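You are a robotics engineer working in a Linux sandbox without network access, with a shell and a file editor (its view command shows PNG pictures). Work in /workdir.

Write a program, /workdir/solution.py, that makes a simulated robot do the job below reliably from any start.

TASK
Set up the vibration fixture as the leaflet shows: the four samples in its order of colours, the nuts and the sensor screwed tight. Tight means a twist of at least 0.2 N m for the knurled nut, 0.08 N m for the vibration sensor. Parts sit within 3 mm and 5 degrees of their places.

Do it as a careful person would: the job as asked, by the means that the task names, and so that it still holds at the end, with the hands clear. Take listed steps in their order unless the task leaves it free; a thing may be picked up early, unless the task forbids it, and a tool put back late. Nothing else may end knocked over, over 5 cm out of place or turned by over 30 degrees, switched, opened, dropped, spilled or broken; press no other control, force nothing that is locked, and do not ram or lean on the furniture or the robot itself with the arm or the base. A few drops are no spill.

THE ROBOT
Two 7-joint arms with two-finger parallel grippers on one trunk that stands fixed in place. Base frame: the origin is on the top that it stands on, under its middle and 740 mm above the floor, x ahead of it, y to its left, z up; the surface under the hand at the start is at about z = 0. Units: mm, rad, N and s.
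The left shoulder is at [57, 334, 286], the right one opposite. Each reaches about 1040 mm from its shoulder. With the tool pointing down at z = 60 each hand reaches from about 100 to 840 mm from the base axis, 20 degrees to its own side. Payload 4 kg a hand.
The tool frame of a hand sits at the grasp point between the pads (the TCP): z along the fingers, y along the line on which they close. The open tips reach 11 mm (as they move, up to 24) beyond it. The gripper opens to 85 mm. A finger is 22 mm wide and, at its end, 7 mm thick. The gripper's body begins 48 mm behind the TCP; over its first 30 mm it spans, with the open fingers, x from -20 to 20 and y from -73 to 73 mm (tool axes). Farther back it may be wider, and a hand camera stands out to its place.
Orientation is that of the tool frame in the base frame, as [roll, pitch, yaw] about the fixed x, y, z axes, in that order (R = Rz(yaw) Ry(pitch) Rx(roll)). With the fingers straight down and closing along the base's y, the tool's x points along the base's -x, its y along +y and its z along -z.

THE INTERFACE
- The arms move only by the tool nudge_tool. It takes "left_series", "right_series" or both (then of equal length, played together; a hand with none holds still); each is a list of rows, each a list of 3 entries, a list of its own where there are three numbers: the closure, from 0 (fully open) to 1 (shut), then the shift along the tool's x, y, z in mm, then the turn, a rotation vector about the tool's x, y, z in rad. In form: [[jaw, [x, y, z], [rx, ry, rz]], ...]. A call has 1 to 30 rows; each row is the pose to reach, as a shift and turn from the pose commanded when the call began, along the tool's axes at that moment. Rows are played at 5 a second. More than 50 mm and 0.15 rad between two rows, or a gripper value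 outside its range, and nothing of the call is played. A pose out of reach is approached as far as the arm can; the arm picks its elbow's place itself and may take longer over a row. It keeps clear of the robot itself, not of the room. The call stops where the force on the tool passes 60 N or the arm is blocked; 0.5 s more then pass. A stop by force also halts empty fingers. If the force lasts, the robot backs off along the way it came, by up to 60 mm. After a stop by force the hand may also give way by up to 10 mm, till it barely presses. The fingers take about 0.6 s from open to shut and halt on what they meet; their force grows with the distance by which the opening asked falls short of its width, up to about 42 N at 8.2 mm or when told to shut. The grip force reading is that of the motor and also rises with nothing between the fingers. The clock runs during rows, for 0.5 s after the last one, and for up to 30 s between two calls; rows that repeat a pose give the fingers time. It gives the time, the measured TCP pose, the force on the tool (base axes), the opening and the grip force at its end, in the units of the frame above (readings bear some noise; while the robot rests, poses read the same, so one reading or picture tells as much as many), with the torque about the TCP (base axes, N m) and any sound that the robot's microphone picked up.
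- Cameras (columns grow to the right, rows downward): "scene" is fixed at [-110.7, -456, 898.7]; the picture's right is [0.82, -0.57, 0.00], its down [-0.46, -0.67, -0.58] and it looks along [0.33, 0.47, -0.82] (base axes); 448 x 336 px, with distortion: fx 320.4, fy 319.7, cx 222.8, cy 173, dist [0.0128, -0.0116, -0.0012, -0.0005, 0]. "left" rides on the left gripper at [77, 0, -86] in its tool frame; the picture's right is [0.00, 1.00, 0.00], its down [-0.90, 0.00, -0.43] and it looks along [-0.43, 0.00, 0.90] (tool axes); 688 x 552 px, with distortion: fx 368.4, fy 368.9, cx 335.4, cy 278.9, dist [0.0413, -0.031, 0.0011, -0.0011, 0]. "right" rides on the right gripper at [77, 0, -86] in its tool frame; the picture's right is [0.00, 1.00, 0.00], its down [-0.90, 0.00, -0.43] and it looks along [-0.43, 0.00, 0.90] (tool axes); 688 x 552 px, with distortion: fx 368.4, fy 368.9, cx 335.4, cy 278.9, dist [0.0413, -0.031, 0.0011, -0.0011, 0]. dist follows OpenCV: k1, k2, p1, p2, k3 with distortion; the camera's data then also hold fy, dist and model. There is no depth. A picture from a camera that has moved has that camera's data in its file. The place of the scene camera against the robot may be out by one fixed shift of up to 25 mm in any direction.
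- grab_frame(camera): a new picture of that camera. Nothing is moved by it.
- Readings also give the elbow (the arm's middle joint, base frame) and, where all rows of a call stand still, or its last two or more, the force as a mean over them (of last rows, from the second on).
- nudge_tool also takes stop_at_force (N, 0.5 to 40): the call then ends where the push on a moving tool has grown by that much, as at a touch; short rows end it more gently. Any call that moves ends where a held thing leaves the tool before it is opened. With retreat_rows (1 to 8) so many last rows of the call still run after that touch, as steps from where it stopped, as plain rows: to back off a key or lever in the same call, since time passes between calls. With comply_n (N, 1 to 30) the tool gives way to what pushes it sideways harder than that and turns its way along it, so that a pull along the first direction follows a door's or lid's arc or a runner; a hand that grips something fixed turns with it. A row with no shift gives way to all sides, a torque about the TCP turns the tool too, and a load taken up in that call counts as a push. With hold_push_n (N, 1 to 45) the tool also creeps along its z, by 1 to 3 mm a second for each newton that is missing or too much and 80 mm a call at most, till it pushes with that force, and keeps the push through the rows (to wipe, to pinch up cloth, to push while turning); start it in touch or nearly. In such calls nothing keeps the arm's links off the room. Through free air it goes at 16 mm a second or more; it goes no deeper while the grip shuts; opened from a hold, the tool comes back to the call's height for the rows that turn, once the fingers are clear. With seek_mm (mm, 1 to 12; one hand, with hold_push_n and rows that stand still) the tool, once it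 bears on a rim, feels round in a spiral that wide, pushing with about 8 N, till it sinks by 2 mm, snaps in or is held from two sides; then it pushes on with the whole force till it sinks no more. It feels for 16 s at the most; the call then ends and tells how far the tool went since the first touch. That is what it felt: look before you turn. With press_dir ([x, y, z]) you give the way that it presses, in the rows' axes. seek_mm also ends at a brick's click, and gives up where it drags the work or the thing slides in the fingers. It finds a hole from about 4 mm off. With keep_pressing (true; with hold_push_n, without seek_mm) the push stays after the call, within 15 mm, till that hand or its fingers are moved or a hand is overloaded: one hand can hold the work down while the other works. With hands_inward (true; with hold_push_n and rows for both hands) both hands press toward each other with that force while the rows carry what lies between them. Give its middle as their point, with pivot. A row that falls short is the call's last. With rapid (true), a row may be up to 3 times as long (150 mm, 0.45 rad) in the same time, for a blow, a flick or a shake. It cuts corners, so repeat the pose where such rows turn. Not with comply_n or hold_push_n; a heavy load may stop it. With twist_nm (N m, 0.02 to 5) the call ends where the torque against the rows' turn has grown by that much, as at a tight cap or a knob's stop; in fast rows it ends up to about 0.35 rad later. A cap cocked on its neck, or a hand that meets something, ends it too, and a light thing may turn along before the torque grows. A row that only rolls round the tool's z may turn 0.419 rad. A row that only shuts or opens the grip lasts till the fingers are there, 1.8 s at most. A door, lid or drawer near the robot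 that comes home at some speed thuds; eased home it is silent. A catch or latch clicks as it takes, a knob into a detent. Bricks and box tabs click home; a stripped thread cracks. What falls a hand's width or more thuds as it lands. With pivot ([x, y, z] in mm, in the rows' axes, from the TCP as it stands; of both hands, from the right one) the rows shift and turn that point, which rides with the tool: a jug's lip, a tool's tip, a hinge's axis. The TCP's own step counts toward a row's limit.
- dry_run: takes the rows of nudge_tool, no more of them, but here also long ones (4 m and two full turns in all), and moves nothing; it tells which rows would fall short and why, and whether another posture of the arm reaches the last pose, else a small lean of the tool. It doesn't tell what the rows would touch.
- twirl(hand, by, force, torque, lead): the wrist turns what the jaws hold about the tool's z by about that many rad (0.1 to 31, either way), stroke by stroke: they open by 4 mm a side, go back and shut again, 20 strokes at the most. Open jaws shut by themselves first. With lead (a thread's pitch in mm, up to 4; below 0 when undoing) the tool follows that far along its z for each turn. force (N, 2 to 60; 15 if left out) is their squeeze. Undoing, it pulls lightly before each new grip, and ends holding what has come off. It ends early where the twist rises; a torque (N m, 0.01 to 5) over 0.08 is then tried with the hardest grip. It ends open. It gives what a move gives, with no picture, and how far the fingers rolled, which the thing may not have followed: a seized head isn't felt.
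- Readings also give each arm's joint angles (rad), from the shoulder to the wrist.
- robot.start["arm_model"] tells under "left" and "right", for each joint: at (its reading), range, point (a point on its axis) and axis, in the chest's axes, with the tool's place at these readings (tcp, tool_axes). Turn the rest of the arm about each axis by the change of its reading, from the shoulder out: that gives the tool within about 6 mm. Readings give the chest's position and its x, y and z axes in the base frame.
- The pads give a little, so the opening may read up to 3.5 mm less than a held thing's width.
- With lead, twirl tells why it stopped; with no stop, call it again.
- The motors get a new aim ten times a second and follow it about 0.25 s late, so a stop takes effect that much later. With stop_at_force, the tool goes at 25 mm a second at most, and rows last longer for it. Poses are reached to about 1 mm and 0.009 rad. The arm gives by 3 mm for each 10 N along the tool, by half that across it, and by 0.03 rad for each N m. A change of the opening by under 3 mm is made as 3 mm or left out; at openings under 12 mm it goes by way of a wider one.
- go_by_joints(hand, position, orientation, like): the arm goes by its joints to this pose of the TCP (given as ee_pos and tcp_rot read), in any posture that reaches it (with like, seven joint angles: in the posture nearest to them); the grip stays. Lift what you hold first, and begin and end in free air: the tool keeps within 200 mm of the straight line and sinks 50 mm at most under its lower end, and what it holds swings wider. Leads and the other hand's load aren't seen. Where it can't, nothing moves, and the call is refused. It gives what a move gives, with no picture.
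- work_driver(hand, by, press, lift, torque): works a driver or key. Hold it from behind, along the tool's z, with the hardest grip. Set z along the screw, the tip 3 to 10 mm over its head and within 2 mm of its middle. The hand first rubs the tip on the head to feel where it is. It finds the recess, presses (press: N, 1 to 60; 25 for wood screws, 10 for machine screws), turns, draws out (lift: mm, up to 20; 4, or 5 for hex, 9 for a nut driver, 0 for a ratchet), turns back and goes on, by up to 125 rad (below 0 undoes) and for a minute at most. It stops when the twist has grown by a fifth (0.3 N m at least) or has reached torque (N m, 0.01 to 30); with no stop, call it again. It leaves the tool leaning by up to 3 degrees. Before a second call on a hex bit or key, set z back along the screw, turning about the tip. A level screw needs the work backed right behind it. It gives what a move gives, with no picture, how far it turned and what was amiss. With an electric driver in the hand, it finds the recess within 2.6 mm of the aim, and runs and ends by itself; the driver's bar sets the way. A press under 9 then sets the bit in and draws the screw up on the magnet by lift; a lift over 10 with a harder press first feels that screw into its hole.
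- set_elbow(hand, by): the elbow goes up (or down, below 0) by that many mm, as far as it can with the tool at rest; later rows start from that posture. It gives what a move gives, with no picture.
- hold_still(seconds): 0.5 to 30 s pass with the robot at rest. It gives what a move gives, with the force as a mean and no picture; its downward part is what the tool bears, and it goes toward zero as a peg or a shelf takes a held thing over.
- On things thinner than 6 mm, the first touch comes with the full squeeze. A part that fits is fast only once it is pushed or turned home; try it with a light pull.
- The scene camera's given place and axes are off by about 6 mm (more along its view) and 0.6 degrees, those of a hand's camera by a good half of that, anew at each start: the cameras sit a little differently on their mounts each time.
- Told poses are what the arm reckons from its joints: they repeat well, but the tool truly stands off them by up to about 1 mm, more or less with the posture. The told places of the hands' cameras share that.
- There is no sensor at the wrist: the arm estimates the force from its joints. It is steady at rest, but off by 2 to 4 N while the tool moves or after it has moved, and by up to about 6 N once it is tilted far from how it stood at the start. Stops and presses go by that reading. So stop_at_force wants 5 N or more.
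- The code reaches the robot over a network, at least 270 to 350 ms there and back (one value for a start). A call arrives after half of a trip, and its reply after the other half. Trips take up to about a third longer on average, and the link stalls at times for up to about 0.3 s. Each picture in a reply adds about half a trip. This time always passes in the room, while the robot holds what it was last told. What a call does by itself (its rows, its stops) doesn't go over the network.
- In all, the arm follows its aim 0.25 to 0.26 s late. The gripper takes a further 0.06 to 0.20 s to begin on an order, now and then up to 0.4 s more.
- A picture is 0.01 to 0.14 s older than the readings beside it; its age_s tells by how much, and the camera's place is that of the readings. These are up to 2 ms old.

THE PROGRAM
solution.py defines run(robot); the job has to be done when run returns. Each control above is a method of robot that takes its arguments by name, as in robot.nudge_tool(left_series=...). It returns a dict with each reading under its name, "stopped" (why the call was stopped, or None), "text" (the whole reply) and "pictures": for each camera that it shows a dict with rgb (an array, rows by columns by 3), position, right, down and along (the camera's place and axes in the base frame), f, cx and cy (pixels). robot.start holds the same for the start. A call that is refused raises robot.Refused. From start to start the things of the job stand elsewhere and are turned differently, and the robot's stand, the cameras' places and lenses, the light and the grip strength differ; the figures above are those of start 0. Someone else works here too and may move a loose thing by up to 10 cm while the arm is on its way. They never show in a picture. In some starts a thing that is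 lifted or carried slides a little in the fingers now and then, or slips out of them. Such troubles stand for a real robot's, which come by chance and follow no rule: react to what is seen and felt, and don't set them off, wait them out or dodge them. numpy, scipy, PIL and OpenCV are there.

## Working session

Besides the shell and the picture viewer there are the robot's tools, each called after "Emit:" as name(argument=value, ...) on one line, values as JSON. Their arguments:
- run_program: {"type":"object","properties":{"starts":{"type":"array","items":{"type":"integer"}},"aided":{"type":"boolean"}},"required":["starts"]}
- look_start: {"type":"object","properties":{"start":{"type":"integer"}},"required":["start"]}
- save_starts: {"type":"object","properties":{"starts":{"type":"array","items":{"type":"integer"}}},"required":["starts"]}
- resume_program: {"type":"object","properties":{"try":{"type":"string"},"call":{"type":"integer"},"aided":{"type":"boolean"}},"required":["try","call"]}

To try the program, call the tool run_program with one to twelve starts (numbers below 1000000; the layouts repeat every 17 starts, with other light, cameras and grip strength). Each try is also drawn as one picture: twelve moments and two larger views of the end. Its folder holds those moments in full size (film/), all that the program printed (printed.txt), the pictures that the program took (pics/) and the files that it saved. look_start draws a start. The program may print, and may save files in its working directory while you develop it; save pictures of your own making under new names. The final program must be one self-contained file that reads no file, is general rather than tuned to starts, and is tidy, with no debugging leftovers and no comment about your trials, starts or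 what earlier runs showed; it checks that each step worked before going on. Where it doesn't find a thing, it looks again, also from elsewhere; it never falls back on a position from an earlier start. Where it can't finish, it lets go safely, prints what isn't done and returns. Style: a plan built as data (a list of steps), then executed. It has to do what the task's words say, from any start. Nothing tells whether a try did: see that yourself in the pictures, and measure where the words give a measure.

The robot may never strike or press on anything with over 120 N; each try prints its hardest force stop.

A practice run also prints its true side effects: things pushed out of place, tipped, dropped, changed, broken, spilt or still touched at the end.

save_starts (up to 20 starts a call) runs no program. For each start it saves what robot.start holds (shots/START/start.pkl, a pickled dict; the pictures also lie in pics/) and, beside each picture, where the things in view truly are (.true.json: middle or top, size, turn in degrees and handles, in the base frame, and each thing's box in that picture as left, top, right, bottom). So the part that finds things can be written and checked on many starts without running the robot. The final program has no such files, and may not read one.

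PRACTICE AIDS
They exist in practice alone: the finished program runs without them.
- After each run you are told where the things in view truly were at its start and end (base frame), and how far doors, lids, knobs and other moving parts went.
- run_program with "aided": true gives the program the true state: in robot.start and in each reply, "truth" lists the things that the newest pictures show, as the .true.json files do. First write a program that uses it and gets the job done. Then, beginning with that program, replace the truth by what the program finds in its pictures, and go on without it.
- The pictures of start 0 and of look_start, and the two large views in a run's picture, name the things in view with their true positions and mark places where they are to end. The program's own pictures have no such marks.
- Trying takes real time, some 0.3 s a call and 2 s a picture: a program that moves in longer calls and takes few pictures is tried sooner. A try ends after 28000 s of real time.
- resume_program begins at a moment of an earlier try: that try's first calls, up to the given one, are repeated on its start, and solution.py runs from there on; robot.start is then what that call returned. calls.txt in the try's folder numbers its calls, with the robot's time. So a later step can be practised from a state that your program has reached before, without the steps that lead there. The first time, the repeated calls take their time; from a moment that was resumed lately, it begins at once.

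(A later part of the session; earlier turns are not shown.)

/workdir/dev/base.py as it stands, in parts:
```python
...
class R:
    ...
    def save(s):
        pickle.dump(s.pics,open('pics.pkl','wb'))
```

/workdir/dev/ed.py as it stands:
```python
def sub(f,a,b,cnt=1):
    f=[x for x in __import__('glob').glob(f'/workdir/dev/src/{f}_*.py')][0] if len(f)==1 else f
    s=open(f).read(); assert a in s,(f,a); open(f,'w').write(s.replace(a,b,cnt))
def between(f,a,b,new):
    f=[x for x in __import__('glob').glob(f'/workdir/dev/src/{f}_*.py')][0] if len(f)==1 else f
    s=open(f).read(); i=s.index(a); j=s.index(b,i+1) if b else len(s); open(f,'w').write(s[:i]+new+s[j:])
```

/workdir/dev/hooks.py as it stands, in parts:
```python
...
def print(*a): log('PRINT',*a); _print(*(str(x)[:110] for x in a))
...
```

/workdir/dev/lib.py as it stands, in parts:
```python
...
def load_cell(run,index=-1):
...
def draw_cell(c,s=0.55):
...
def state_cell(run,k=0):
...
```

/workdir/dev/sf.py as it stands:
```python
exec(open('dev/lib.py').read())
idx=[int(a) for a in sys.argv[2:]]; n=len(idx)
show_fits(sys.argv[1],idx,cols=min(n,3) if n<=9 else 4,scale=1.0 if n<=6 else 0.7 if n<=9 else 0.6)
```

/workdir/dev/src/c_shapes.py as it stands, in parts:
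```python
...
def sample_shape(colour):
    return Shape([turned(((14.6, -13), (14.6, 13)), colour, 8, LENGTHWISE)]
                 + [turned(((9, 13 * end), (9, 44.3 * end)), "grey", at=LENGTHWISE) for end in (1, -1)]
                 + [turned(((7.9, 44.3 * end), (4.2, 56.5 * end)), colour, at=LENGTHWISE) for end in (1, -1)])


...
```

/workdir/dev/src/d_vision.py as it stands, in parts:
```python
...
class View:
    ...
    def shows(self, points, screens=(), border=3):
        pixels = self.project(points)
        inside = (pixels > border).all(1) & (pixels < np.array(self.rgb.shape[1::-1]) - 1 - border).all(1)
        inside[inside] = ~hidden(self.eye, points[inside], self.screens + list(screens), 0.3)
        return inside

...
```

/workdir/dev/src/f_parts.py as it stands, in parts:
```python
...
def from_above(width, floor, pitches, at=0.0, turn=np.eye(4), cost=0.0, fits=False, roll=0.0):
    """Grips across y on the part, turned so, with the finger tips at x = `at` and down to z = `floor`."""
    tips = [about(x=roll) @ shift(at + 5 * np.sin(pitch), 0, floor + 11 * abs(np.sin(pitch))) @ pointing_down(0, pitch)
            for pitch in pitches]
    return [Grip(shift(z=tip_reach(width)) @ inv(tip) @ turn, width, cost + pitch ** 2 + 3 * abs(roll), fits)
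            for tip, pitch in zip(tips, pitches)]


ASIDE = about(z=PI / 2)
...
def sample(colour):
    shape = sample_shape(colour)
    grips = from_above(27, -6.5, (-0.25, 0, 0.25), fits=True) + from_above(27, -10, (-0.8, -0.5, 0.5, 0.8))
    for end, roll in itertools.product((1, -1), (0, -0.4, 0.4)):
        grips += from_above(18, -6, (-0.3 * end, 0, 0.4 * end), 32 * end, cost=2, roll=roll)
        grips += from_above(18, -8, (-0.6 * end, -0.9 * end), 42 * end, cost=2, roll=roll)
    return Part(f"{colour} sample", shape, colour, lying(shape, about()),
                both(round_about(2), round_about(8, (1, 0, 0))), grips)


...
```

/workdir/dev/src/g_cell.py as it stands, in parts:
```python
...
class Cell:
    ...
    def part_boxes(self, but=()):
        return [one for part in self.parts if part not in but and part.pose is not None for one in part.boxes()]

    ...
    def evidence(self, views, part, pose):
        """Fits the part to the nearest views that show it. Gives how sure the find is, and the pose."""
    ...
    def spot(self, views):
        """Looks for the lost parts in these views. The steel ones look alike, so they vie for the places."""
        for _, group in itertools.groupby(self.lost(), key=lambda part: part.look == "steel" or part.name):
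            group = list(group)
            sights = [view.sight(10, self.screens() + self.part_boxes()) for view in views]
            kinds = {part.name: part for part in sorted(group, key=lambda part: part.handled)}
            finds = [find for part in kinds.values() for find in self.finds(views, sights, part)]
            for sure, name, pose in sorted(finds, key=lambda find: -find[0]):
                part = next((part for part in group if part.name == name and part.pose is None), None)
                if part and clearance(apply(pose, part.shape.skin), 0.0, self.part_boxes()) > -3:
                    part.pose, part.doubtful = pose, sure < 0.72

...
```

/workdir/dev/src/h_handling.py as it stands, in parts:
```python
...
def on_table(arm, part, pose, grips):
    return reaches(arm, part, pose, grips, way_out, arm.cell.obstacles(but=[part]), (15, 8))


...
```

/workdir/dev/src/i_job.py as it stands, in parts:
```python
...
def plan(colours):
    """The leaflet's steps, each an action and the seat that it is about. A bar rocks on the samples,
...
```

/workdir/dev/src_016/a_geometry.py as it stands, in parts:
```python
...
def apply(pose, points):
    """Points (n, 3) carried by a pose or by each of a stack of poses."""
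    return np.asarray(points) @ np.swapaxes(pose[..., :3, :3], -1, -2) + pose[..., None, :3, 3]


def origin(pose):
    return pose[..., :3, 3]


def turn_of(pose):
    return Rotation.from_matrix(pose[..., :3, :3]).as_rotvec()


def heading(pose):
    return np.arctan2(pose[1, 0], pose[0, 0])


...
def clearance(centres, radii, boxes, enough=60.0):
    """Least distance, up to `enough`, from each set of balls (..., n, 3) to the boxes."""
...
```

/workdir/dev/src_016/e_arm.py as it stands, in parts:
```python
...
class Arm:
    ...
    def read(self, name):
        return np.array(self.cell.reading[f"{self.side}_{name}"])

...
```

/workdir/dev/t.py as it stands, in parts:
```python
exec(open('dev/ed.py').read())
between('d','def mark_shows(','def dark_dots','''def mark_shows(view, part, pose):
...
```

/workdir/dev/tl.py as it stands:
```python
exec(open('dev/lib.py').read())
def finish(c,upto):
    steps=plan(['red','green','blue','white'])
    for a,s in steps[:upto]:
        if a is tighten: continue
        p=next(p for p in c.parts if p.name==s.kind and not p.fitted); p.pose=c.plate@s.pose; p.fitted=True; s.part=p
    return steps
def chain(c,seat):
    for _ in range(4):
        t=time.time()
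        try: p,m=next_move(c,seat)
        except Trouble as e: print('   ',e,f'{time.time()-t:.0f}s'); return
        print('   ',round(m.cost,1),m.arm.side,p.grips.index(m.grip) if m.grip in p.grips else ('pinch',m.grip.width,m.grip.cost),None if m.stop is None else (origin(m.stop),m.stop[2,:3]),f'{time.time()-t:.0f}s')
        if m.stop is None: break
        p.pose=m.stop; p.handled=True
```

```bash
cd /workdir && cat > dev/t6.py <<'E'
exec(open('dev/tl.py').read())
c=state_cell('019_start8',4)
im=draw_cell(c,1.0); im.save('dev/m1.png')
p=next(p for p in c.parts if p.name=='white sample'); print(origin(inv(c.plate)@p.pose),np.degrees(heading(inv(c.plate)@p.pose)))
E
python3 dev/t6.py; grep -n "part \|plate \[" runs/019_start8/log.txt | cut -c1-200; awk '/=== STEP 4 /,0' runs/019_start8/log.txt | grep -v "nudge\|PIC" | head -20 | cut -c1-200
```

```text
[ -72.72 -136.97   -4.99] -3.2611803815958322
70:[  204] plate [249.22  99.55  18.24] [-0.07  0.06 -0.12] ['[-3.47  0.65 -1.27] [ 0.01 -0.18 -0.21]', '[-0.99  1.5   3.38] [-0.18  0.03 -0.22]'] ['red', 'blue', 'white', 'green']
71:[  204] part red sample [  43. -131.   13.]
72:[  204] part green sample [ 210. -107.   13.]
73:[  204] part blue sample [ 324. -243.   13.]
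74:[  204] part bar [280. 408.   6.]
75:[  204] part bar [257. 580.   6.]
76:[  204] part saddle [236. 268.  10.]
77:[  204] part saddle [259. 341.  10.]
78:[  204] part white sample [176. -37.  13.]
79:[  204] part block [370. 128.  10.]
80:[  204] part tag [ 245. -227.   30.]
81:[  204] part nut [360.  66.   8.]
82:[  204] part nut [ 159. -273.    8.]
83:[  204] part nut [ 136. -219.    8.]
84:[  204] part nut [354.   5.   8.]
85:[  204] part sensor [ 275. -395.   10.]
[  423] === STEP 4 white sample call 191
[  423] PRINT Mishap: no hand can get at the white sample
[  423] > recover 
[  486] 227 set_e  {'hand': 'left', 'by': 42.06142508443645} t=491 [-34.8 675.5 345.9] F [0.4 0.3 1.7] M [ 0.04 -0.05 -0.12] w 85.2 q [-0.932, 0.236, 0.894, 1.581, 0.086, 1.491, -1.859] 
[  506]   SEARCH [('white sample', [177.0, -38.0, 13.0])]
[  507] PRINT Mishap: no hand can get at the white sample
[  507] > recover 
[  557] 268 set_e  {'hand': 'left', 'by': 22.185308383720894} t=589 [ -18.4 -148.6  347.1] F [-0.9  1.1  1.4] M [-0.1  -0.22  0.  ] w 85.2 q [1.618, 0.429, -0.187, 1.189, 0.077, 1.532, -0.745] 
[  564] 273 set_e  {'hand': 'left', 'by': 7.316978359517407} t=600 [290.8 719.2 407.2] F [-0.4 -0.3  0.1] M [ 0.1  -0.06  0.05] w 85.2 q [-0.667, 0.365, 0.607, 1.134, -0.208, 1.705, 2.358] 
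[  577] 281 set_e  {'hand': 'left', 'by': 5.5812602696356635} t=618 [290.7 719.2 407. ] F [-1.2 -0.7  0.2] M [ 0.15 -0.17  0.01] w 85.2 q [-0.696, 0.36, 0.559, 1.133, -0.19, 1.702, 2.342] 
[  582] 285 set_e  {'hand': 'left', 'by': 24.469196680238042} t=629 [  0.2 735.7 346.8] F [-0.4 -1.1  1.5] M [ 0.31 -0.05  0.04] w 85.2 q [-1.513, 0.234, 0.269, 1.468, -0.059, 1.449, 0.216] 
[  599]   SEARCH [('white sample', [177.0, -37.0, 13.0])]
[  600] PRINT Mishap: no hand can get at the white sample
[  600] > recover 
[  621] 309 set_e  {'hand': 'right', 'by': 10.04132410665045} t=679 [ 290.8 -719.8  411.5] F [-1.  -1.3  0.9] M [ 0.34 -0.31 -0.26] w 85.2 q [-0.658, 0.365, 0.628, 1.126, -0.218, 1.712, 2.363] 
[  629] 313 set_e  {'hand': 'left', 'by': 30.237690837071113} t=691 [   0.2 -218.4  321.9] F [0.  0.  2.5] M [ 0.15 -0.16  0.02] w 85.2 q [1.461, 0.311, -0.082, 1.555, -0.319, 0.897, 1.705] 
[  639] 318 set_e  {'hand': 'left', 'by': 46.75447726957634} t=704 [ 12.  591.3 292.7] F [-0.3  0.6  0.5] M [ 0.   -0.16  0.02] w 85.2 q [-1.459, 0.29, 0.267, 1.695, 0.038, 1.648, 1.141] 
[  658] 330 set_e  {'hand': 'right', 'by': 5.135189309077532} t=727 [ 291.  -719.6  411.3] F [-1.  -1.5  0.6] M [ 0.25 -0.3  -0.29] w 85.2 q [-0.698, 0.358, 0.56, 1.124, -0.192, 1.707, 2.342] 
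[  687] 346 set_e  {'hand': 'left', 'by': 83.49856078949563} t=769 [  21.6 -121.   318.5] F [ 0.9 -0.1  1.3] M [ 0.05 -0.07  0.09] w 85.2 q [1.148, 0.583, -0.459, 1.194, -0.182, 1.644, 1.115] 
[  701]   SEARCH [('white sample', [176.0, -38.0, 13.0])]
```

View /workdir/runs/019_start8/film.png

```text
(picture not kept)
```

```bash
cd /workdir && grep -h "take .* white\|STEP [45] \|PRINT" runs/015_start8/log.txt | head; python3 - <<'E'
exec(open('dev/ed.py').read())
sub('f','''    shape = sample_shape(colour)
''','''    """If it lies close along the plate, it is taken by an end, or lengthwise by the top of its collar."""
    shape = sample_shape(colour)
''')
sub('f','''    for end, roll in itertools.product((1, -1), (0, -0.4, 0.4)):''','''    grips += from_above(26, 9.8, [0], turn=ASIDE, cost=5)
    for end, roll in itertools.product((1, -1), (0, -0.4, 0.4)):''')
E
cat > dev/t6.py <<'E'
exec(open('dev/tl.py').read())
c=state_cell('019_start8',4); steps=plan(['red','blue','white','green'])
p=next(p for p in c.parts if p.name=='white sample')
for arm in c.arms.values(): print({p.grips.index(g):(round(r.cost,1),r.opening,np.degrees(turn_of(r.like)).round()) for g,r in on_table(arm,p,p.pose,p.grips).items()})
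chain(c,steps[4][1])
E
python3 dev/t6.py; awk '/=== STEP 8 /,/=== STEP 12 /' runs/019_start1/log.txt | grep -v "fit \|HEIGHT\|PIC" | grep -B12 -A3 "TROUBLE" | cut -c1-220 | head -90
```

```text
[  308] PRINT OK tag
[  360] PRINT OK nut
[  528] PRINT OK sensor
[  641] PRINT OK block
[  660] PRINT Mishap: the left arm stopped in row 5 (left hand): the held thing left the tool; the commanded pose is now the measured one
[  678] PRINT Mishap: the red sample was not between the fingers as it should be
[  752] PRINT OK red sample
[  769] PRINT Mishap: the saddle is no longer where it was
[  809] PRINT OK saddle
[  852] PRINT OK nut
{7: (np.float64(5.2), 41, array([  0.,   0., 180.]))}
{7: (np.float64(5.3), 41, array([0., 0., 0.]))}
    17.7 left 7 (array([ 398.67, -150.79,   13.49]), array([0., 0., 1.])) 3s
    0.8 left 1 None 0s
[  903] > AFRESH left [ 1.24  0.58  0.44  1.71 -0.29  0.93 -2.07]
[  905] 466 nudge l12  t=915 [380.9 288.4 409.3] F [-0.4 -0.3 -1.5] M [ 0.2  -0.1  -0.04] w 85.2 q [0.644, 0.01, 0.532, 1.522, -0.007, 1.611, -0.105] 
[  908] 467 go_by  {'hand': 'left', 'position': [470.0, 230.0, 430.0]} t=920 [469.5 229.7 430.2] F [-1.1 -0.3 -1.1] M [ 0.11 -0.05  0.06] w 85.2 q [0.251, 0.269, 0.023, 1.147, -0.007, 1.728, 1.208] 
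[  908] < afresh [ 0.25  0.27  0.02  1.15 -0.01  1.73  1.21]
[  908] 468 dry left hand would fall short: row 17, 18, 19, 20 (row 17: the arm would meet the robot's body; short b
[  909] 469 dry left hand would fall short: row 19, 24, 25, 26, 27, 28, 29, 30 (row 19: joint 6 at its end (1 is at 
[  909] 470 dry left hand would fall short: row 18, 23, 24, 25, 26, 27, 28, 29 (row 18: joint 6 at its end (1 is at 
[  910] 471 dry left hand would fall short: row 21, 25, 26, 27, 28, 29, 30 (row 21: joint 6 at its end (1 is at the 
[  910] 472 dry left hand would fall short: row 22, 23, 24, 25 (row 22: the arm would meet the robot's body; short b
[  911] 473 dry left hand would fall short: row 25, 26, 27, 28 (row 25: the arm would meet the other arm; short by 1
[  911] 474 dry left hand would fall short: row 25, 26, 27, 28 (row 25: the arm would meet the robot's body; short b
[  912] 475 dry left hand would fall short: row 26, 27, 28, 29 (row 26: the arm would meet the robot's body; short b
[  912] < TROUBLE take the left hand finds no way to [ 136. -255.   92.]
[  912] PRINT Mishap: the left hand finds no way to [ 136. -255.   92.]
[  912] > recover 
[  912]   move cost 4.1 stop False 0s
--
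[ 1056] > AFRESH left [ 1.07  0.21  0.4   2.3  -0.12  0.64 -1.98]
[ 1058] 557 nudge l12  t=1093 [381.  289.2 410.5] F [-2.1 -1.1 -1.5] M [ 0.13 -0.32  0.03] w 85.2 q [0.712, 0.01, 0.606, 1.518, -0.007, 1.616, -0.103] 
[ 1061] 558 go_by  {'hand': 'left', 'position': [470.0, 230.0, 430.0]} t=1098 [469.9 230.3 429.5] F [-2.4  0.5 -1.5] M [-0.1  -0.39  0.25] w 85.2 q [0.241, 0.267, 0.005, 1.15, 0.002, 1.724, 1.208] 
[ 1061] < afresh [0.24 0.27 0.01 1.15 0.   1.72 1.21]
[ 1061] 559 dry left hand would fall short: row 21, 22 (row 21: the arm would meet the robot's body; short by 13.0 m
[ 1062] 560 dry left hand would fall short: row 24, 25 (row 24: the arm would meet the robot's body; short by 13.0 m
[ 1062] 561 dry left hand would fall short: row 27, 28 (row 27: the arm would meet the robot's body; short by 13.0 m
[ 1063] 562 dry left hand would fall short: row 27, 28 (row 27: the arm would meet the robot's body; short by 13.0 m
[ 1063] 563 dry left hand would fall short: row 24, 25 (row 24: the arm would meet the robot's body; short by 13.0 m
[ 1064] 564 dry left hand would fall short: row 26, 27 (row 26: the arm would meet the robot's body; short by 13.0 m
[ 1064] 565 dry left hand would fall short: row 28, 29 (row 28: the arm would meet the robot's body; short by 13.0 m
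[ 1065] 566 dry left hand would fall short: row 28, 29 (row 28: the arm would meet the robot's body; short by 13.0 m
[ 1065] < TROUBLE take the left hand finds no way to [ 157. -338.   91.]
[ 1065] PRINT Mishap: the left hand finds no way to [ 157. -338.   91.]
[ 1065] > recover 
[ 1067]   move cost 8.0 stop True 2s
--
[ 1073] > AFRESH left [0.24 0.27 0.01 1.15 0.   1.72 1.21]
[ 1075] 576 nudge l10  t=1110 [379.7 289.5 410.1] F [-0.4 -2.1 -0.1] M [ 0.3  -0.05  0.13] w 85.2 q [0.232, 0.01, 0.115, 1.517, -0.003, 1.606, 0.403] 
[ 1077] 577 go_by  {'hand': 'left', 'position': [470.0, 230.0, 430.0]} t=1114 [469.9 230.5 429.6] F [-2.  -1.  -0.9] M [ 0.1  -0.1   0.07] w 85.2 q [0.234, 0.264, 0.0, 1.157, 0.0, 1.717, 1.203] 
[ 1077] < afresh [0.23 0.26 0.   1.16 0.   1.72 1.2 ]
[ 1077] 578 dry left hand would fall short: row 17, 18, 19 (row 17: the arm would meet the robot's body; short by 8.
[ 1078] 579 dry left hand would fall short: row 20, 21, 22 (row 20: the arm would meet the robot's body; short by 8.
[ 1078] 580 dry left hand would fall short: row 21, 22, 23 (row 21: the arm would meet the robot's body; short by 8.
[ 1079] 581 dry left hand would fall short: row 20, 21, 22 (row 20: the arm would meet the robot's body; short by 8.
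[ 1079] 582 dry left hand would fall short: row 23, 24, 25 (row 23: the arm would meet the robot's body; short by 8.
[ 1080] 583 dry left hand would fall short: row 19, 20, 21 (row 19: the arm would meet the robot's body; short by 8.
[ 1081] 584 dry left hand would fall short: row 22, 23, 24 (row 22: the arm would meet the robot's body; short by 8.
[ 1081] 585 dry left hand would fall short: row 23, 24, 25 (row 23: the arm would meet the robot's body; short by 8.
[ 1081] < TROUBLE take the left hand finds no way to [ 165. -324.   87.]
[ 1081] PRINT Mishap: the left hand finds no way to [ 165. -324.   87.]
[ 1081] > recover 
[ 1083]   move cost 8.2 stop True 2s
```

```bash
cd /workdir && for r in 019_start1 019_start15 019_start16 019_start5 019_start7; do echo $r; grep -h "> take\|move cost" runs/$r/log.txt | cut -c9-70 | paste - - | awk '{printf "%s|%s %s %s %s %s %s %s g%s; ", $3,$9,$10,$11,$12,$13,$14,$15,$NF} END {print ""}'; done; cat runs/01[79]*/log.txt | grep -o "(row [0-9]*: [a-z0-9' ]*" | sed 's/row [0-9]*: //' | sort | uniq -c | sort -rn
```

```text
019_start1
2.1|right saddle [274. 233. 10.] grip 0 g0; 1.6|right saddle [274. 233. 10.] grip 0 g0; 1.5|right saddle [242. 302. 10.] grip 0 g0; 0.4|right red sample [ 377. -394. 13.] g1; 0.2|right blue sample [ 425. -198. 13.] g1; 0.3|right blue sample [ 392. -119. 13.] g1; 0.3|right white sample [ 309. -321. 13.] g2; 0.4|right green sample [ 315. -160. 13.] g2; 2.4|left bar [288. 352. 6.] grip 0 g0; 1.0|left bar [323. 448. 6.] grip 0 g0; 1.1|left bar [288. 352. 6.] grip 0 g0; 1.3|left nut [ 146. -110. 8.] grip g0; 1.2|left nut [433. -48. 8.] grip 0 g0; 3.7|left nut [ 136. -255. 8.] grip g0; 4.1|left nut [ 136. -255. 8.] grip g0; 7.4|left nut [ 141. -348. 8.] grip g4; 8.0|left nut [ 141. -348. 8.] grip g2; 8.2|left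 nut [ 141. -348. 8.] grip g5; 1.1|left nut [ 290. -200. 8.] grip g0; 1.0|left block [ 29. -186. 10.] grip g1; 17.7|left sensor [102. 7. 10.] grip 11 g11; 6.8|left sensor [371. 360. 10.] grip 21 g21; 0.3|left sensor [ 290. -200. 13.] grip g0; 1.0|right tag [ 447. -319. 30.] grip g1; 
019_start15
2.1|left saddle [259. 87. 10.] grip 0 g0; 1.8|left saddle [302. 356. 10.] grip 0 g0; 0.5|left red sample [ -6. -196. 13.] g1; 8.9|right blue sample [ 176. -446. 13.] g4; 0.4|right blue sample [239. 91. 13.] grip g1; 0.2|right white sample [ 315. -573. 13.] g1; 0.4|right white sample [ 376. -595. 13.] g1; 2.7|left green sample [ 198. -349. 13.] g1; 1.4|right bar [327. 249. 6.] grip 0 g0; 1.3|right bar [205. 181. 6.] grip 0 g0; 1.5|right nut [ 398. -361. 8.] grip g0; 1.5|right nut [ 359. -266. 8.] grip g0; 2.0|left nut [ 85. -111. 8.] grip g0; 8.9|right nut [ 142. -538. 8.] grip g4; 2.1|left nut [ 240. -309. 8.] grip g0; 1.4|left block [ 423. -301. 10.] grip g0; 28.2|right sensor [ -19. -328. 10.] grip g19; 12.7|right sensor [ -19. -328. 10.] grip g3; 0.1|right sensor [ 440. -349. 13.] grip g0; 1.6|right tag [ 316. -445. 30.] grip g0; 
019_start16
1.6|right saddle [223. 273. 10.] grip 0 g0; 2.1|right saddle [454. 291. 10.] grip 0 g0; 0.4|right red sample [230. -91. 13.] grip g2; 0.3|right blue sample [-26. 105. 13.] grip g2; 0.9|right blue sample [-105. 212. 13.] grip g1; 0.8|right white sample [ 125. -141. 13.] g2; 1.7|left green sample [ -78. -153. 13.] g1; 0.6|left bar [605. 351. 6.] grip 0 g0; 0.3|left bar [536. 311. 6.] grip 0 g0; 1.4|left nut [ 237. -201. 8.] grip g0; 1.1|left nut [ 28. -140. 8.] grip g0; 1.1|left nut [440. 33. 8.] grip 0 g0; 2.5|left nut [118. 33. 8.] grip 0 g0; 10.6|left block [-102. -17. 10.] grip 16 g16; 1.5|left block [473. 276. 10.] grip 0 g0; 13.9|left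 sensor [304. -87. 10.] grip 24 g24; 8.2|right sensor [388. 361. 10.] grip 20 g20; 0.3|right sensor [218. 304. 13.] grip 0 g0; 3.0|left tag [ 151. -257. 30.] grip g1; 
019_start5
2.1|right saddle [189. 213. 10.] grip 0 g0; 1.7|right saddle [189. 213. 10.] grip 0 g0; 1.7|right saddle [110. 197. 10.] grip 0 g0; 1.4|right saddle [271. 286. 10.] grip 0 g0; 0.4|right red sample [ 277. -200. 13.] g2; 1.0|left blue sample [ 33. -177. 13.] g1; 0.6|left white sample [ 482. -281. 13.] g0; 1.0|right green sample [ 383. -394. 13.] g1; 1.4|right bar [321. 347. 6.] grip 0 g0; 1.4|right bar [321. 347. 6.] grip 0 g0; 2.2|left bar [229. 444. 6.] grip 0 g0; 1.3|left nut [406. -91. 8.] grip 0 g0; 1.2|left nut [ 253. -315. 8.] grip g0; 3.0|left nut [115. 36. 8.] grip 0 g0; 8.4|left nut [ 77. -25. 8.] grip g5; 1.1|left nut [ 251. -200. 8.] grip g0; 1.2|left block [405. 137. 10.] grip 1 g1; 6.8|left sensor [ 135. -265. 10.] grip g21; 0.4|left sensor [ 251. -200. 13.] grip g0; 1.0|right tag [ 391. -300. 30.] grip g1; 
019_start7
2.3|right saddle [235. 210. 10.] grip 0 g0; 1.8|right saddle [235. 210. 10.] grip 0 g0; 2.2|right saddle [321. 293. 10.] grip 0 g0; 0.4|right red sample [ 251. -180. 13.] g2; 1.1|left red sample [ 152. -168. 13.] g1; 0.4|left blue sample [ 213. -313. 13.] g2; 1.2|right white sample [ 279. -433. 13.] g2; 0.1|right green sample [ 354. -169. 13.] g1; 0.7|right bar [325. 334. 6.] grip 0 g0; 0.5|right bar [325. 329. 6.] grip 0 g0; 2.2|left bar [285. 487. 6.] grip 0 g0; 1.3|left nut [400. -87. 8.] grip 0 g0; 1.1|left nut [404. -31. 8.] grip 0 g0; 1.2|left nut [115. -60. 8.] grip 0 g0; 1.1|left nut [ 92. -127. 8.] grip g0; 3.5|left nut [469. 37. 8.] grip 0 g0; 8.0|left nut [ -9. -258. 8.] grip g4; 1.3|left nut [ 208. -199. 8.] grip g0; 20.1|left nut [468. 36. 8.] grip 7 g7; 3.2|right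 nut [468. 37. 8.] grip 0 g0; 20.6|right nut [469. 37. 8.] grip 7 g7; 3.9|right nut [469. 52. 8.] grip 0 g0; 8.8|right nut [470. 52. 8.] grip 2 g2; 1.2|right nut [291. 280. 8.] grip 0 g0; 1.2|right block [427. 116. 10.] grip 0 g0; 0.6|right block [414. 118. 10.] grip 1 g1; 9.3|left sensor [ 407. -334. 10.] grip g20; 0.8|right sensor [291. 280. 13.] grip 0 g0; 0.4|right tag [ 335. -296. 30.] grip g1; 
     61 (the arm would meet the robot's body
     56 (joint 6 at its end 
     15 (the arm would meet the other arm
     14 (joint 4
      8 (joint 4 at its end 
      4 (joint 6
      2 (the arm
      1 (the arm would meet the robo
```

```bash
cd /workdir && for r in 019_start1 019_start5 019_start7 019_start15; do echo $r; grep -B7 -A12 "TROUBLE take the .* \(no longer\|was not\|can't\)" runs/$r/log.txt | grep "take\|sure\|SEARCH" | cut -c1-150; done
```

```text
019_start1
[  223]     sure saddle 0.00 moved 0.0
[  223]     sure saddle 0.00 moved 13.2
[  228]   SEARCH [('saddle', [242.0, 302.0, 10.0])]
[  228] < TROUBLE take the saddle is no longer where it was
[  229] > take right saddle [274. 233.  10.] grip 0
[  233]     sure saddle 0.93 moved 0.5
[  233]     sure saddle 0.93 moved 0.5
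[  366]     sure blue sample 0.79 moved 0.1
[  373] < TROUBLE take the blue sample was not between the fingers as it should be
[  381]   SEARCH [('blue sample', [392.0, -119.0, 13.0])]
[  381] > take right blue sample [ 392. -119.   13.] grip 1
[  507]     sure bar 0.00 moved 0.0
[  507]     sure bar 0.00 moved 12.1
[  514]   SEARCH [('bar', [323.0, 448.0, 6.0])]
[  514] < TROUBLE take the bar is no longer where it was
[  515] > take left bar [323. 448.   6.] grip 0
[  521]     sure bar 0.95 moved 1.6
[  521]     sure bar 0.95 moved 1.6
019_start5
[  231]     sure saddle 0.00 moved 21.4
[  237]   SEARCH [('saddle', [271.0, 286.0, 10.0])]
[  237] < TROUBLE take the saddle is no longer where it was
[  238] > take right saddle [189. 213.  10.] grip 0
[  243]     sure saddle -0.00 moved 0.7
[  243]     sure saddle 0.56 moved 26.5
[  249]   SEARCH [('saddle', [110.0, 197.0, 10.0])]
[  249] < TROUBLE take the saddle is no longer where it was
[  250] > take right saddle [110. 197.  10.] grip 0
[  257]     sure saddle 0.93 moved 0.2
[  257]     sure saddle 0.93 moved 0.2
[  522]     sure bar 0.00 moved 0.0
[  522]     sure bar 0.00 moved 21.4
[  527]   SEARCH [('bar', [229.0, 444.0, 6.0])]
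[  527] < TROUBLE take the bar is no longer where it was
[  527] > take right bar [321. 347.   6.] grip 0
[  532]     sure bar 0.94 moved 0.1
[  532]     sure bar 0.94 moved 0.1
019_start7
[  222]     sure saddle 0.00 moved 0.0
[  222]     sure saddle 0.00 moved 11.5
[  227]   SEARCH [('saddle', [321.0, 293.0, 10.0])]
[  227] < TROUBLE take the saddle is no longer where it was
[  228] > take right saddle [235. 210.  10.] grip 0
[  234]     sure saddle 0.92 moved 1.2
[  234]     sure saddle 0.92 moved 1.2
[  322]     sure red sample 0.00 moved 0.4
[  322]     sure red sample 0.00 moved 6.6
[  330]   SEARCH [('red sample', [152.0, -168.0, 13.0])]
[  330] < TROUBLE take the red sample is no longer where it was
[  331] > take left red sample [ 152. -168.   13.] grip 1
[  348]     sure red sample 0.81 moved 1.1
[  964]     sure nut 0.69 moved 0.7
[  964]     sure nut 0.66 moved 6.1
[  964]     sure nut 0.00 moved 8.4
[  964]     sure nut 0.75 moved 0.8
[  964] < TROUBLE take the nut is no longer where it was
[  969] > take left nut [  -9. -258.    8.] grip 4
[  973]     sure nut 0.92 moved 1.3
[  973]     sure nut 0.92 moved 1.3
[ 1146]     sure nut 0.83 moved 0.3
[ 1146]     sure nut 0.66 moved 6.0
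[ 1146]     sure nut 0.00 moved 7.9
[ 1146]     sure nut 0.71 moved 0.3
[ 1146] < TROUBLE take the nut is no longer where it was
[ 1151] > take right nut [468.  37.   8.] grip 0
[ 1173]     sure nut 0.73 moved 0.8
[ 1178] < TROUBLE take the nut was not between the fingers as it should be
[ 1235]     sure nut 0.82 moved 5.8
[ 1235]     sure nut 0.59 moved 4.3
[ 1235]     sure nut 0.50 moved 3.7
[ 1235]     sure nut 0.72 moved 4.6
[ 1235] < TROUBLE take the nut can't be taken as planned
[ 1235] PRINT Mishap: the nut can't be taken as planned
[ 1240] > take right nut [470.  52.   8.] grip 2
[ 1243]     sure nut 0.87 moved 0.4
[ 1243]     sure nut 0.87 moved 0.4
019_start15
[  455]     sure white sample 0.83 moved 0.8
[  460] < TROUBLE take the white sample was not between the fingers as it should be
[  468]   SEARCH [('white sample', [376.0, -595.0, 13.0])]
[  469] > take right white sample [ 376. -595.   13.] grip 1
[ 1852]     sure sensor 0.42 moved 4.2
[ 1852]     sure sensor 0.83 moved 0.1
[ 1852] < TROUBLE take the sensor is no longer where it was
[ 1859] > take right sensor [ -19. -328.   10.] grip 3
[ 1866]     sure sensor 0.86 moved 0.3
```

```bash
cd /workdir && for r in 019_start1 019_start7; do grep -B22 -m1 "TROUBLE take the saddle" runs/$r/log.txt | cut -c1-190; done
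```

```text
[  211] part block [  29. -186.   10.]
[  211] part tag [ 447. -319.   30.]
[  211] part nut [ 146. -110.    8.]
[  211] part nut [ 141. -348.    8.]
[  211] part nut [433. -48.   8.]
[  211] part nut [ 136. -255.    8.]
[  211] part sensor [102.   7.  10.]
[  211] === STEP 0 saddle call 98
[  212]   move cost 2.1 stop False 0s
[  212] > take right saddle [274. 233.  10.] grip 0
[  216] 100 nudge l22  t=234 [356.5 528.5 407.3] F [-0.4 -0.3 -0.5] M [ 0.15 -0.06  0.03] w 85.2 q [-0.089, 0.175, 0.559, 1.372, -0.012, 1.705, 1.658] 
[  217] 101 nudge l6  t=236 [289.1 720.4 409.3] F [ 1.1 -0.4 -1.1] M [0.3  0.13 0.06] w 85.2 q  
[  218] 102 set_e  {'hand': 'left', 'by': 5.459413875956443} t=237 [289.6 719.9 409.8] F [ 0.7 -1.2 -0.3] M [0.3  0.06 0.03] w 85.2 q [-0.693, 0.361, 0.567, 1.124, -0.19, 1.71, 2.347] 
[  221] 104 nudge r22  t=244 [292.3 189.7 109.2] F [ 0.9 -1.2  0.9] M [0.03 0.05 0.11] w 85.2 q [0.745, 0.915, -0.579, 1.253, 0.243, 1.11, 1.55] 
[  222] 105 nudge r1  t=244 [289.5 229.   93. ] F [2.3 0.8 2. ] M [-0.15  0.15 -0.02] w 85.2 q  
[  223] 106 PIC 20 right
[  223]     sure saddle 0.00 moved 0.0
[  223]     fit SADDLE [-1.52 -2.42  0.  ] [0.   0.   1.91] 0.11
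[  223]     sure saddle 0.00 moved 13.2
[  227] 108 nudge r19  t=251 [345.4 275.5 235.5] F [ 1.9 -0.1 -1.3] M [0.04 0.3  0.12] w 85.2 q [1.114, 0.723, -0.058, 1.068, 0.079, 1.073, -0.134] 
[  228] 109 PIC 21 right
[  228]   SEARCH [('saddle', [242.0, 302.0, 10.0])]
[  228] < TROUBLE take the saddle is no longer where it was
[  198] part block [427. 116.  10.]
[  198] part tag [ 335. -296.   30.]
[  198] part nut [404. -31.   8.]
[  198] part nut [  -9. -258.    8.]
[  198] part nut [400. -87.   8.]
[  198] part nut [115. -60.   8.]
[  198] part sensor [ 407. -334.   10.]
[  198] === STEP 0 saddle call 92
[  199]   move cost 2.3 stop False 0s
[  199] > take right saddle [235. 210.  10.] grip 0
[  214] 94 nudge l22  t=235 [326.5 593.6 409.1] F [ 1.9 -0.3 -0.4] M [-0.1   0.36  0.09] w 85.3 q [-0.559, 0.171, 0.25, 1.346, -0.007, 1.667, 2.0] 
[  216] 95 nudge l4  t=237 [288.6 719.5 409.1] F [1.3 0.8 0.1] M [-0.16  0.3  -0.05] w 85.3 q  
[  216] 96 dry right hand would fall short: row 20, 21, 22 (row 20: joint 6 at its end (1 is at the shoulder); shor
[  220] 98 nudge r22  t=244 [240.2  -9.6 232.9] F [ 0.1 -0.7 -0.4] M [ 0.06  0.02 -0.14] w 85.3 q [0.49, 0.513, -0.703, 1.609, 0.148, 1.381, 1.937] 
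[  221] 99 nudge r10  t=247 [249.7 213.7  93.3] F [-1.8 -1.1  0.3] M [ 0.06 -0.39 -0.1 ] w 85.3 q [0.857, 1.054, -0.682, 1.056, 0.382, 1.325, 2.026] 
[  222] 100 PIC 19 right
[  222]     sure saddle 0.00 moved 0.0
[  222]     fit SADDLE [-6.27  3.53  0.  ] [ 0.    0.   -0.47] 0.14
[  222]     sure saddle 0.00 moved 11.5
[  226] 102 nudge r20  t=253 [251.  270.8 237.1] F [ 0.6 -0.9 -0.6] M [ 0.05  0.15 -0.2 ] w 85.3 q [1.077, 0.648, -0.255, 1.23, 0.082, 1.009, 0.274] 
[  227] 103 PIC 20 right
[  227]   SEARCH [('saddle', [321.0, 293.0, 10.0])]
[  227] < TROUBLE take the saddle is no longer where it was
```

```bash
cd /workdir && cat > dev/t7.py <<'E'
exec(open('dev/lib.py').read())
for run,i in (('019_start1',20),('019_start7',19)):
    c0,V=load_cell(run); c=state_cell(run,0); v=V[i]
    for p in c.parts:
        if p.name=='saddle':
            screens=c.screens()+c.part_boxes(but=[p])
            print(origin(p.pose),v.shows(apply(p.pose,p.shape.skin),screens).mean(),c.evidence([v],p,p.pose)[0])
    print([(t['centre'],t['yaw']) for t in v.truth if 'saddle' in t['name']],[(t['centre'],t['yaw']) for t in V[0].truth if 'saddle' in t['name']])
E
python3 dev/t7.py; python3 dev/sf.py 019_start1 20 21 22
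```

```text
[274.45 233.45  10.  ] 0.0 0.0
[274.44 233.45  10.  ] 0.0 0.0
[([274.0, 233.0, 10.0], -15.0), ([241.0, 301.0, 10.0], -1.0)] [([274.0, 233.0, 10.0], -15.0), ([241.0, 301.0, 10.0], -1.0)]
[234.53 209.6   10.  ] 0.0 0.0
[234.53 209.6   10.  ] 0.0 0.0
[([234.0, 208.0, 10.0], -163.0), ([321.0, 293.0, 10.0], 0.0)] [([234.0, 208.0, 10.0], -163.0), ([321.0, 293.0, 10.0], 0.0)]
```

View /workdir/dev/m1.png

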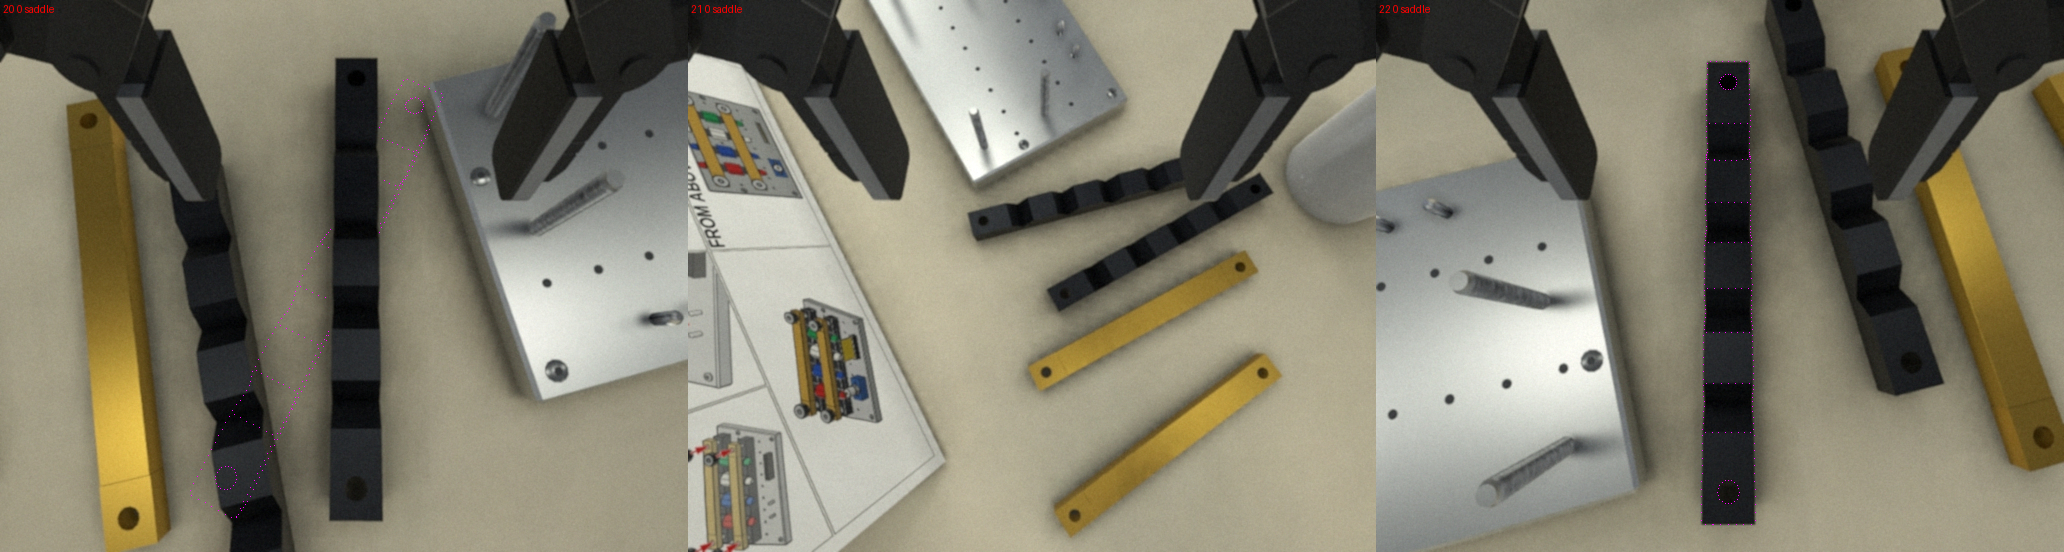

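```bash
cd /workdir && python3 - <<'E'
exec(open('dev/ed.py').read())
sub('g','''                if part and clearance(apply(pose, part.shape.skin), 0.0, self.part_boxes()) > -3:
                    part.pose, part.doubtful = pose, sure < 0.72''','''                if part and all(clearance(apply(pose, scale * part.shape.skin), 0.0, self.part_boxes()) > -3
                                for scale in (1, 0.3)):
                    part.pose, part.doubtful = pose, sure < 0.72''')
E
awk '/> take left nut \[469/,/> take left nut \[  -9/' runs/019_start7/log.txt | cut -c1-200 | grep -v "fit " | head -50;  awk '/> take left nut \[468/,/> take right nut \[470/' runs/019_start7/log.txt | cut -c1-200 | grep -v "fit " | head -120
```

```text
[  958] > take left nut [469.  37.   8.] grip 0
[  961] 497 nudge l22  t=998 [411.1   2.  110.2] F [ 0.8 -0.5  1.5] M [-0.15  0.07  0.06] w 85.3 q [0.578, 0.642, -0.264, 1.665, 0.206, 0.86, 0.339] 
[  963] 498 nudge l16  t=1002 [469.2  36.9  92.7] F [0.5 1.1 1.1] M [-0.25  0.08  0.08] w 85.3 q [0.185, 0.829, -0.745, 1.588, 0.641, 0.979, 2.007] 
[  964] 499 PIC 117 left
[  964]     sure nut 0.68 moved 0.7
[  964]     sure nut 0.69 moved 0.7
[  964]     sure nut 0.66 moved 6.1
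[  964]     sure nut 0.00 moved 8.4
[  964]     sure nut 0.75 moved 0.8
[  964] < TROUBLE take the nut is no longer where it was
[  964] PRINT Mishap: the nut is no longer where it was
[  964] > recover 
[  965] 500 nudge l4 {'stop_at_force': 15} t=1004 [469.5  36.7 113.1] F [-0.1  0.1  0.9] M [-0.01 -0.05 -0.03] w 85.3 q  
[  966] 501 nudge l4  t=1006 [469.6  36.5 157.9] F [-0.1 -0.2 -0.1] M [ 0.04 -0.07 -0.02] w 85.3 q  
[  969]   move cost 8.0 stop True 2s
[  969] > take left nut [  -9. -258.    8.] grip 4
[ 1138] > take left nut [468.  36.   8.] grip 7
[ 1145] 597 nudge l22  t=1211 [422.6  36.6 107.6] F [-0.9  0.9  0.4] M [-0.11  0.06 -0.19] w 85.3 q [1.838, 0.888, 1.065, 2.286, 0.346, -0.093, -1.501] 
[ 1145] 598 nudge l1  t=1212 [422.9  36.4  78.3] F [-1.1  1.5  1. ] M [-0.19  0.   -0.19] w 85.3 q  
[ 1146] 599 PIC 138 left
[ 1146]     sure nut 0.71 moved 0.3
[ 1146]     sure nut 0.83 moved 0.3
[ 1146]     sure nut 0.66 moved 6.0
[ 1146]     sure nut 0.00 moved 7.9
[ 1146]     sure nut 0.71 moved 0.3
[ 1146] < TROUBLE take the nut is no longer where it was
[ 1146] PRINT Mishap: the nut is no longer where it was
[ 1146] > recover 
[ 1147] 600 nudge l4 {'stop_at_force': 15} t=1214 [422.2  36.6  98.4] F [-1.   0.8 -0.8] M [-0.12 -0.15 -0.32] w 85.3 q  
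[ 1150] 601 nudge l4  t=1220 [389.6  36.5 129.9] F [-0.2  1.7 -0.1] M [-0.15  0.07 -0.33] w 85.3 q  
[ 1151]   move cost 3.2 stop False 0s
[ 1151] > take right nut [468.  37.   8.] grip 0
[ 1151] 602 set_e  {'hand': 'left', 'by': 5.006168506834911} t=1221 [390.   36.5 129.6] F [-0.1  1.8  0.1] M [-0.17  0.09 -0.35] w 85.3 q [1.6, 0.588, 0.52, 2.306, -1.539, -0.457, 0.408] 
[ 1152] 603 dry left hand would fall short: row 20, 21, 22, 23, 24, 25, 26, 27, 28 (row 20: joint 6, 7 at its end (1
[ 1152] 604 dry left hand would fall short: row 17, 18, 19, 20, 21, 22, 23, 24, 25, 26 (row 17: joint 6, 7 at its en
[ 1157] 606 nudge l22  t=1230 [234.6 665.6 446.8] F [ 0.9 -0.4 -0.2] M [ 0.11  0.17 -0.06] w 85.3 q [1.504, -0.075, 2.63, 1.351, 0.014, 1.614, 2.618] 
[ 1158] 607 nudge l4  t=1232 [289.2 719.5 411. ] F [ 1.  -1.2  0.5] M [0.2  0.27 0.06] w 85.3 q  
[ 1158] > AFRESH left [ 1.71 -0.37  2.58  1.13  0.19  1.7   2.07]
[ 1161] 609 nudge l17  t=1238 [380.1 289.5 410.5] F [1.2 0.9 0.2] M [-0.14  0.31  0.02] w 85.3 q [2.351, 0.005, 2.297, 1.532, -0.005, 1.613, 1.515] 
[ 1165] 610 go_by  {'hand': 'left', 'position': [470.0, 230.0, 430.0]} t=1245 [470.2 230.1 430.1] F [0.2 0.5 0. ] M [-0.05  0.15 -0.03] w 85.3 q [0.248, 0.269, 0.014, 1.147, 0.0, 1.726, 1.21] 
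[ 1165] < afresh [0.25 0.27 0.01 1.15 0.   1.73 1.21]
[ 1168] 612 nudge l16  t=1249 [288.8 720.5 409. ] F [ 0.3 -0.4  1. ] M [-0.04  0.14  0.07] w 85.3 q [-0.824, 0.347, 0.356, 1.121, -0.122, 1.698, 2.286] 
[ 1171] 614 nudge r22  t=1255 [465.4  38.2 373.9] F [-1.1  0.4 -1.7] M [-0.19 -0.08  0.05] w 84.8 q [0.518, 0.649, -0.565, 0.805, 0.344, 1.754, 2.225] 
[ 1172] 615 nudge r7  t=1257 [467.1  35.8  92.8] F [-2.9  2.3 -0.9] M [-0.32 -0.4  -0.09] w 84.8 q [0.454, 0.841, -0.51, 1.408, 0.445, 1.011, 2.077] 
[ 1173] 616 PIC 139 right
[ 1173]     sure nut 0.72 moved 0.9
[ 1173]     sure nut 0.72 moved 0.9
[ 1173]     sure nut 0.69 moved 6.7
[ 1173]     sure nut 0.00 moved 7.6
[ 1173]     sure nut 0.73 moved 0.8
[ 1174] 617 nudge r2  t=1259 [467.5  36.2  92.1] F [-1.2  2.5 -0.1] M [-0.34 -0.11 -0.03] w 40.8 q  
[ 1176] 618 nudge r15 {'stop_at_force': 10.0} t=1263 [468.8  36.   27.6] F [-1.2  0.   2.5] M [ 0.01 -0.11 -0.01] w 40.8 q [0.468, 0.937, -0.471, 1.457, 0.501, 0.866, 2.044] 
[ 1177] 619 PIC 140 right
[ 1178] 620 nudge r2  t=1265 [469.2  36.   28.1] F [-1.2  0.1  2.6] M [-0.04 -0.11 -0.02] w 40.8 q  
[ 1178] < TROUBLE take the nut was not between the fingers as it should be
[ 1178] PRINT Mishap: the nut was not between the fingers as it should be
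[ 1178] > recover 
[ 1179] 621 nudge r4 {'stop_at_force': 15} t=1267 [468.9  35.8  48.3] F [-0.3  2.2 -1.1] M [-0.29  0.01 -0.25] w 40.8 q  
[ 1179] 622 nudge r4  t=1268 [469.   36.2  93.7] F [-1.1  0.  -1.4] M [ 0.01 -0.03 -0.29] w 40.8 q  
[ 1180] 623 nudge r2  t=1270 [468.9  35.9  93. ] F [-0.6 -0.1 -1.2] M [ 0.02  0.01 -0.25] w 85.3 q  
[ 1182] 625 nudge r7  t=1273 [453.3  14.8 236.4] F [ 0.2  1.4 -0.4] M [-0.12 -0.06 -0.03] w 85.3 q [0.293, 0.716, -0.559, 1.189, 0.087, 1.401, 1.854] 
[ 1183] 626 PIC 141 right
[ 1186] 628 nudge r22  t=1279 [ 522.1 -136.6  217.9] F [-0.5 -0.2  0.3] M [-0.04  0.11 -0.09] w 85.3 q [0.12, 0.548, -0.051, 1.492, -0.407, 1.171, 0.353] 
[ 1187] 629 nudge r9  t=1282 [ 550.9 -198.6  210.2] F [-0.8 -0.3 -1.2] M [-0.08 -0.04 -0.19] w 85.3 q [0.049, 0.578, 0.129, 1.511, -0.602, 1.206, -0.267] 
[ 1188] 630 PIC 142 right
[ 1189]   SEARCH [('nut', [469.0, 37.0, 8.0])]
[ 1195]   move cost 20.6 stop True 6s
[ 1195] > take right nut [469.  37.   8.] grip 7
[ 1202] 632 nudge r12  t=1294 [424.7  47.9  77.1] F [ 0.6  2.3 -1.4] M [-0.02  0.03 -0.17] w 85.3 q [1.782, 1.012, 0.88, 1.838, 0.209, 0.443, -1.679] 
[ 1202] 633 PIC 143 right
[ 1203]     sure nut 0.71 moved 0.8
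[ 1203]     sure nut 0.73 moved 0.8
[ 1203]     sure nut 0.66 moved 5.9
[ 1203]     sure nut 0.00 moved 7.0
[ 1203]     sure nut 0.72 moved 0.8
[ 1204] 634 nudge r2  t=1297 [424.7  47.6  77.3] F [-0.5  3.2 -2. ] M [-0.15 -0.15 -0.3 ] w 40.8 q  
[ 1206] 635 nudge r15 {'stop_at_force': 10.0} t=1301 [456.6  38.8  26.3] F [-1.9  3.9 -2.8] M [-0.27 -0.29 -0.25] w 40.8 q [1.686, 1.126, 0.841, 1.815, 0.178, 0.333, -1.688] 
[ 1207] 636 PIC 144 right
[ 1208] 637 nudge r2  t=1303 [456.5  39.2  26.8] F [-1.6  3.8 -2.7] M [-0.24 -0.27 -0.24] w 25.9 q  
[ 1210] 638 nudge r6  t=1305 [424.5  48.   78.4] F [-1.7  3.4 -2.9] M [-0.15 -0.3  -0.35] w 25.9 q  
[ 1211] 639 PIC 145 right
[ 1211]   HOLD [ 0.28 -0.6  -0.32] [-0.01  0.03 -0.01] true-est knurled nut [0.28 0.01 0.36] tilt 180
[ 1211] > put_down [211.17 360.87  12.84] [-86.97  55.84  86.97]
[ 1213] 641 nudge r22  t=1307 [424.7  83.5 150.8] F [ 1.   2.7 -2.2] M [-0.06  0.04 -0.3 ] w 0.0 q [1.712, 0.799, 0.831, 1.721, 0.183, 0.614, -1.597]  heard: thud stopped in row 5 (right hand): the he
[ 1213] < TROUBLE put_down the right arm stopped in row 5 (right hand): the held thing left the tool; the commanded pose is now the measured one
[ 1213] PRINT Mishap: the right arm stopped in row 5 (right hand): the held thing left the tool; the commanded pose is now the measured one
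[ 1213] > recover 
[ 1214] 642 nudge r2  t=1309 [424.8  83.5 150.8] F [ 0.8  1.6 -1.7] M [ 0.03  0.11 -0.2 ] w 0.0 q  
[ 1215] 643 nudge r2  t=1311 [424.7  83.5 150.7] F [ 0.7  1.6 -1.7] M [ 0.02  0.09 -0.18] w 85.3 q  
[ 1217] 644 set_e  {'hand': 'right', 'by': 35.54953300753016} t=1313 [424.8  83.6 150.7] F [-0.6  2.1 -2.8] M [ 0.03 -0.15 -0.14] w 85.3 q [1.473, 0.696, 0.419, 1.712, 0.648, 0.717, -1.986] 
[ 1219] 646 nudge r11  t=1316 [384.4 123.3 236.5] F [ 0.   1.9 -2.2] M [-0.11  0.01 -0.01] w 85.3 q [1.206, 0.764, 0.29, 1.002, 0.052, 1.527, -2.033] 
[ 1220] 647 PIC 146 right
[ 1220]   SEARCH [('nut', [469.0, 52.0, 8.0])]
[ 1220]   move cost 3.9 stop False 0s
[ 1220] > take right nut [469.  52.   8.] grip 0
[ 1224] 649 nudge r22  t=1323 [434.8  81.9 152.9] F [-1.6  1.2  0. ] M [-0.1  -0.09  0.04] w 85.3 q [0.724, 0.77, -0.325, 1.267, 0.36, 1.201, 0.269] 
[ 1226] 650 nudge r16  t=1327 [469.8  52.5  92.1] F [ 0.   0.9 -1.2] M [-0.07  0.05 -0.08] w 85.3 q [0.36, 0.944, -0.778, 1.358, 0.686, 1.112, 1.911] 
[ 1227] 651 PIC 147 right
[ 1227]     sure nut 0.75 moved 0.5
[ 1227]     sure nut 0.75 moved 0.5
[ 1227]     sure nut 0.80 moved 6.6
[ 1227]     sure nut 0.36 moved 7.3
[ 1227]     sure nut 0.00 moved 3.9
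[ 1231] 653 nudge r22  t=1334 [443.3  50.9  91.9] F [ 0.8  2.1 -1.4] M [-0.12  0.26 -0.2 ] w 85.3 q [1.159, 0.665, 0.204, 1.874, 0.803, 0.426, -0.557] 
[ 1233] 654 nudge r13  t=1338 [427.3  50.4  74.9] F [-0.6  2.8 -1.5] M [-0.05 -0.04 -0.25] w 85.3 q [1.7, 0.904, 0.73, 2.051, 1.445, 0.215, -2.649] 
[ 1234] 655 set_e  {'hand': 'right', 'by': 6.301255110809734} t=1339 [427.7  50.3  75.3] F [-0.5  1.  -2.4] M [ 0.18 -0.14 -0.08] w 85.3 q [1.669, 0.885, 0.682, 2.049, 1.475, 0.253, -2.665] 
[ 1235] 656 PIC 148 right
[ 1235]     sure nut 0.69 moved 0.8
[ 1235]     sure nut 0.82 moved 5.8
[ 1235]     sure nut 0.59 moved 4.3
[ 1235]     sure nut 0.50 moved 3.7
[ 1235]     sure nut 0.72 moved 4.6
[ 1235] < TROUBLE take the nut can't be taken as planned
[ 1235] PRINT Mishap: the nut can't be taken as planned
[ 1235] > recover 
[ 1236] 657 nudge r4 {'stop_at_force': 15} t=1341 [427.5  50.3  95.6] F [ 0.8  1.7 -1.7] M [-0.04  0.03 -0.25] w 85.3 q  
[ 1237] 658 nudge r4  t=1343 [394.4  48.4 126.7] F [-0.6  2.6 -2.9] M [-0.08 -0.18 -0.36] w 85.3 q  
[ 1240]   move cost 8.8 stop True 3s
[ 1240] > take right nut [470.  52.   8.] grip 2
```

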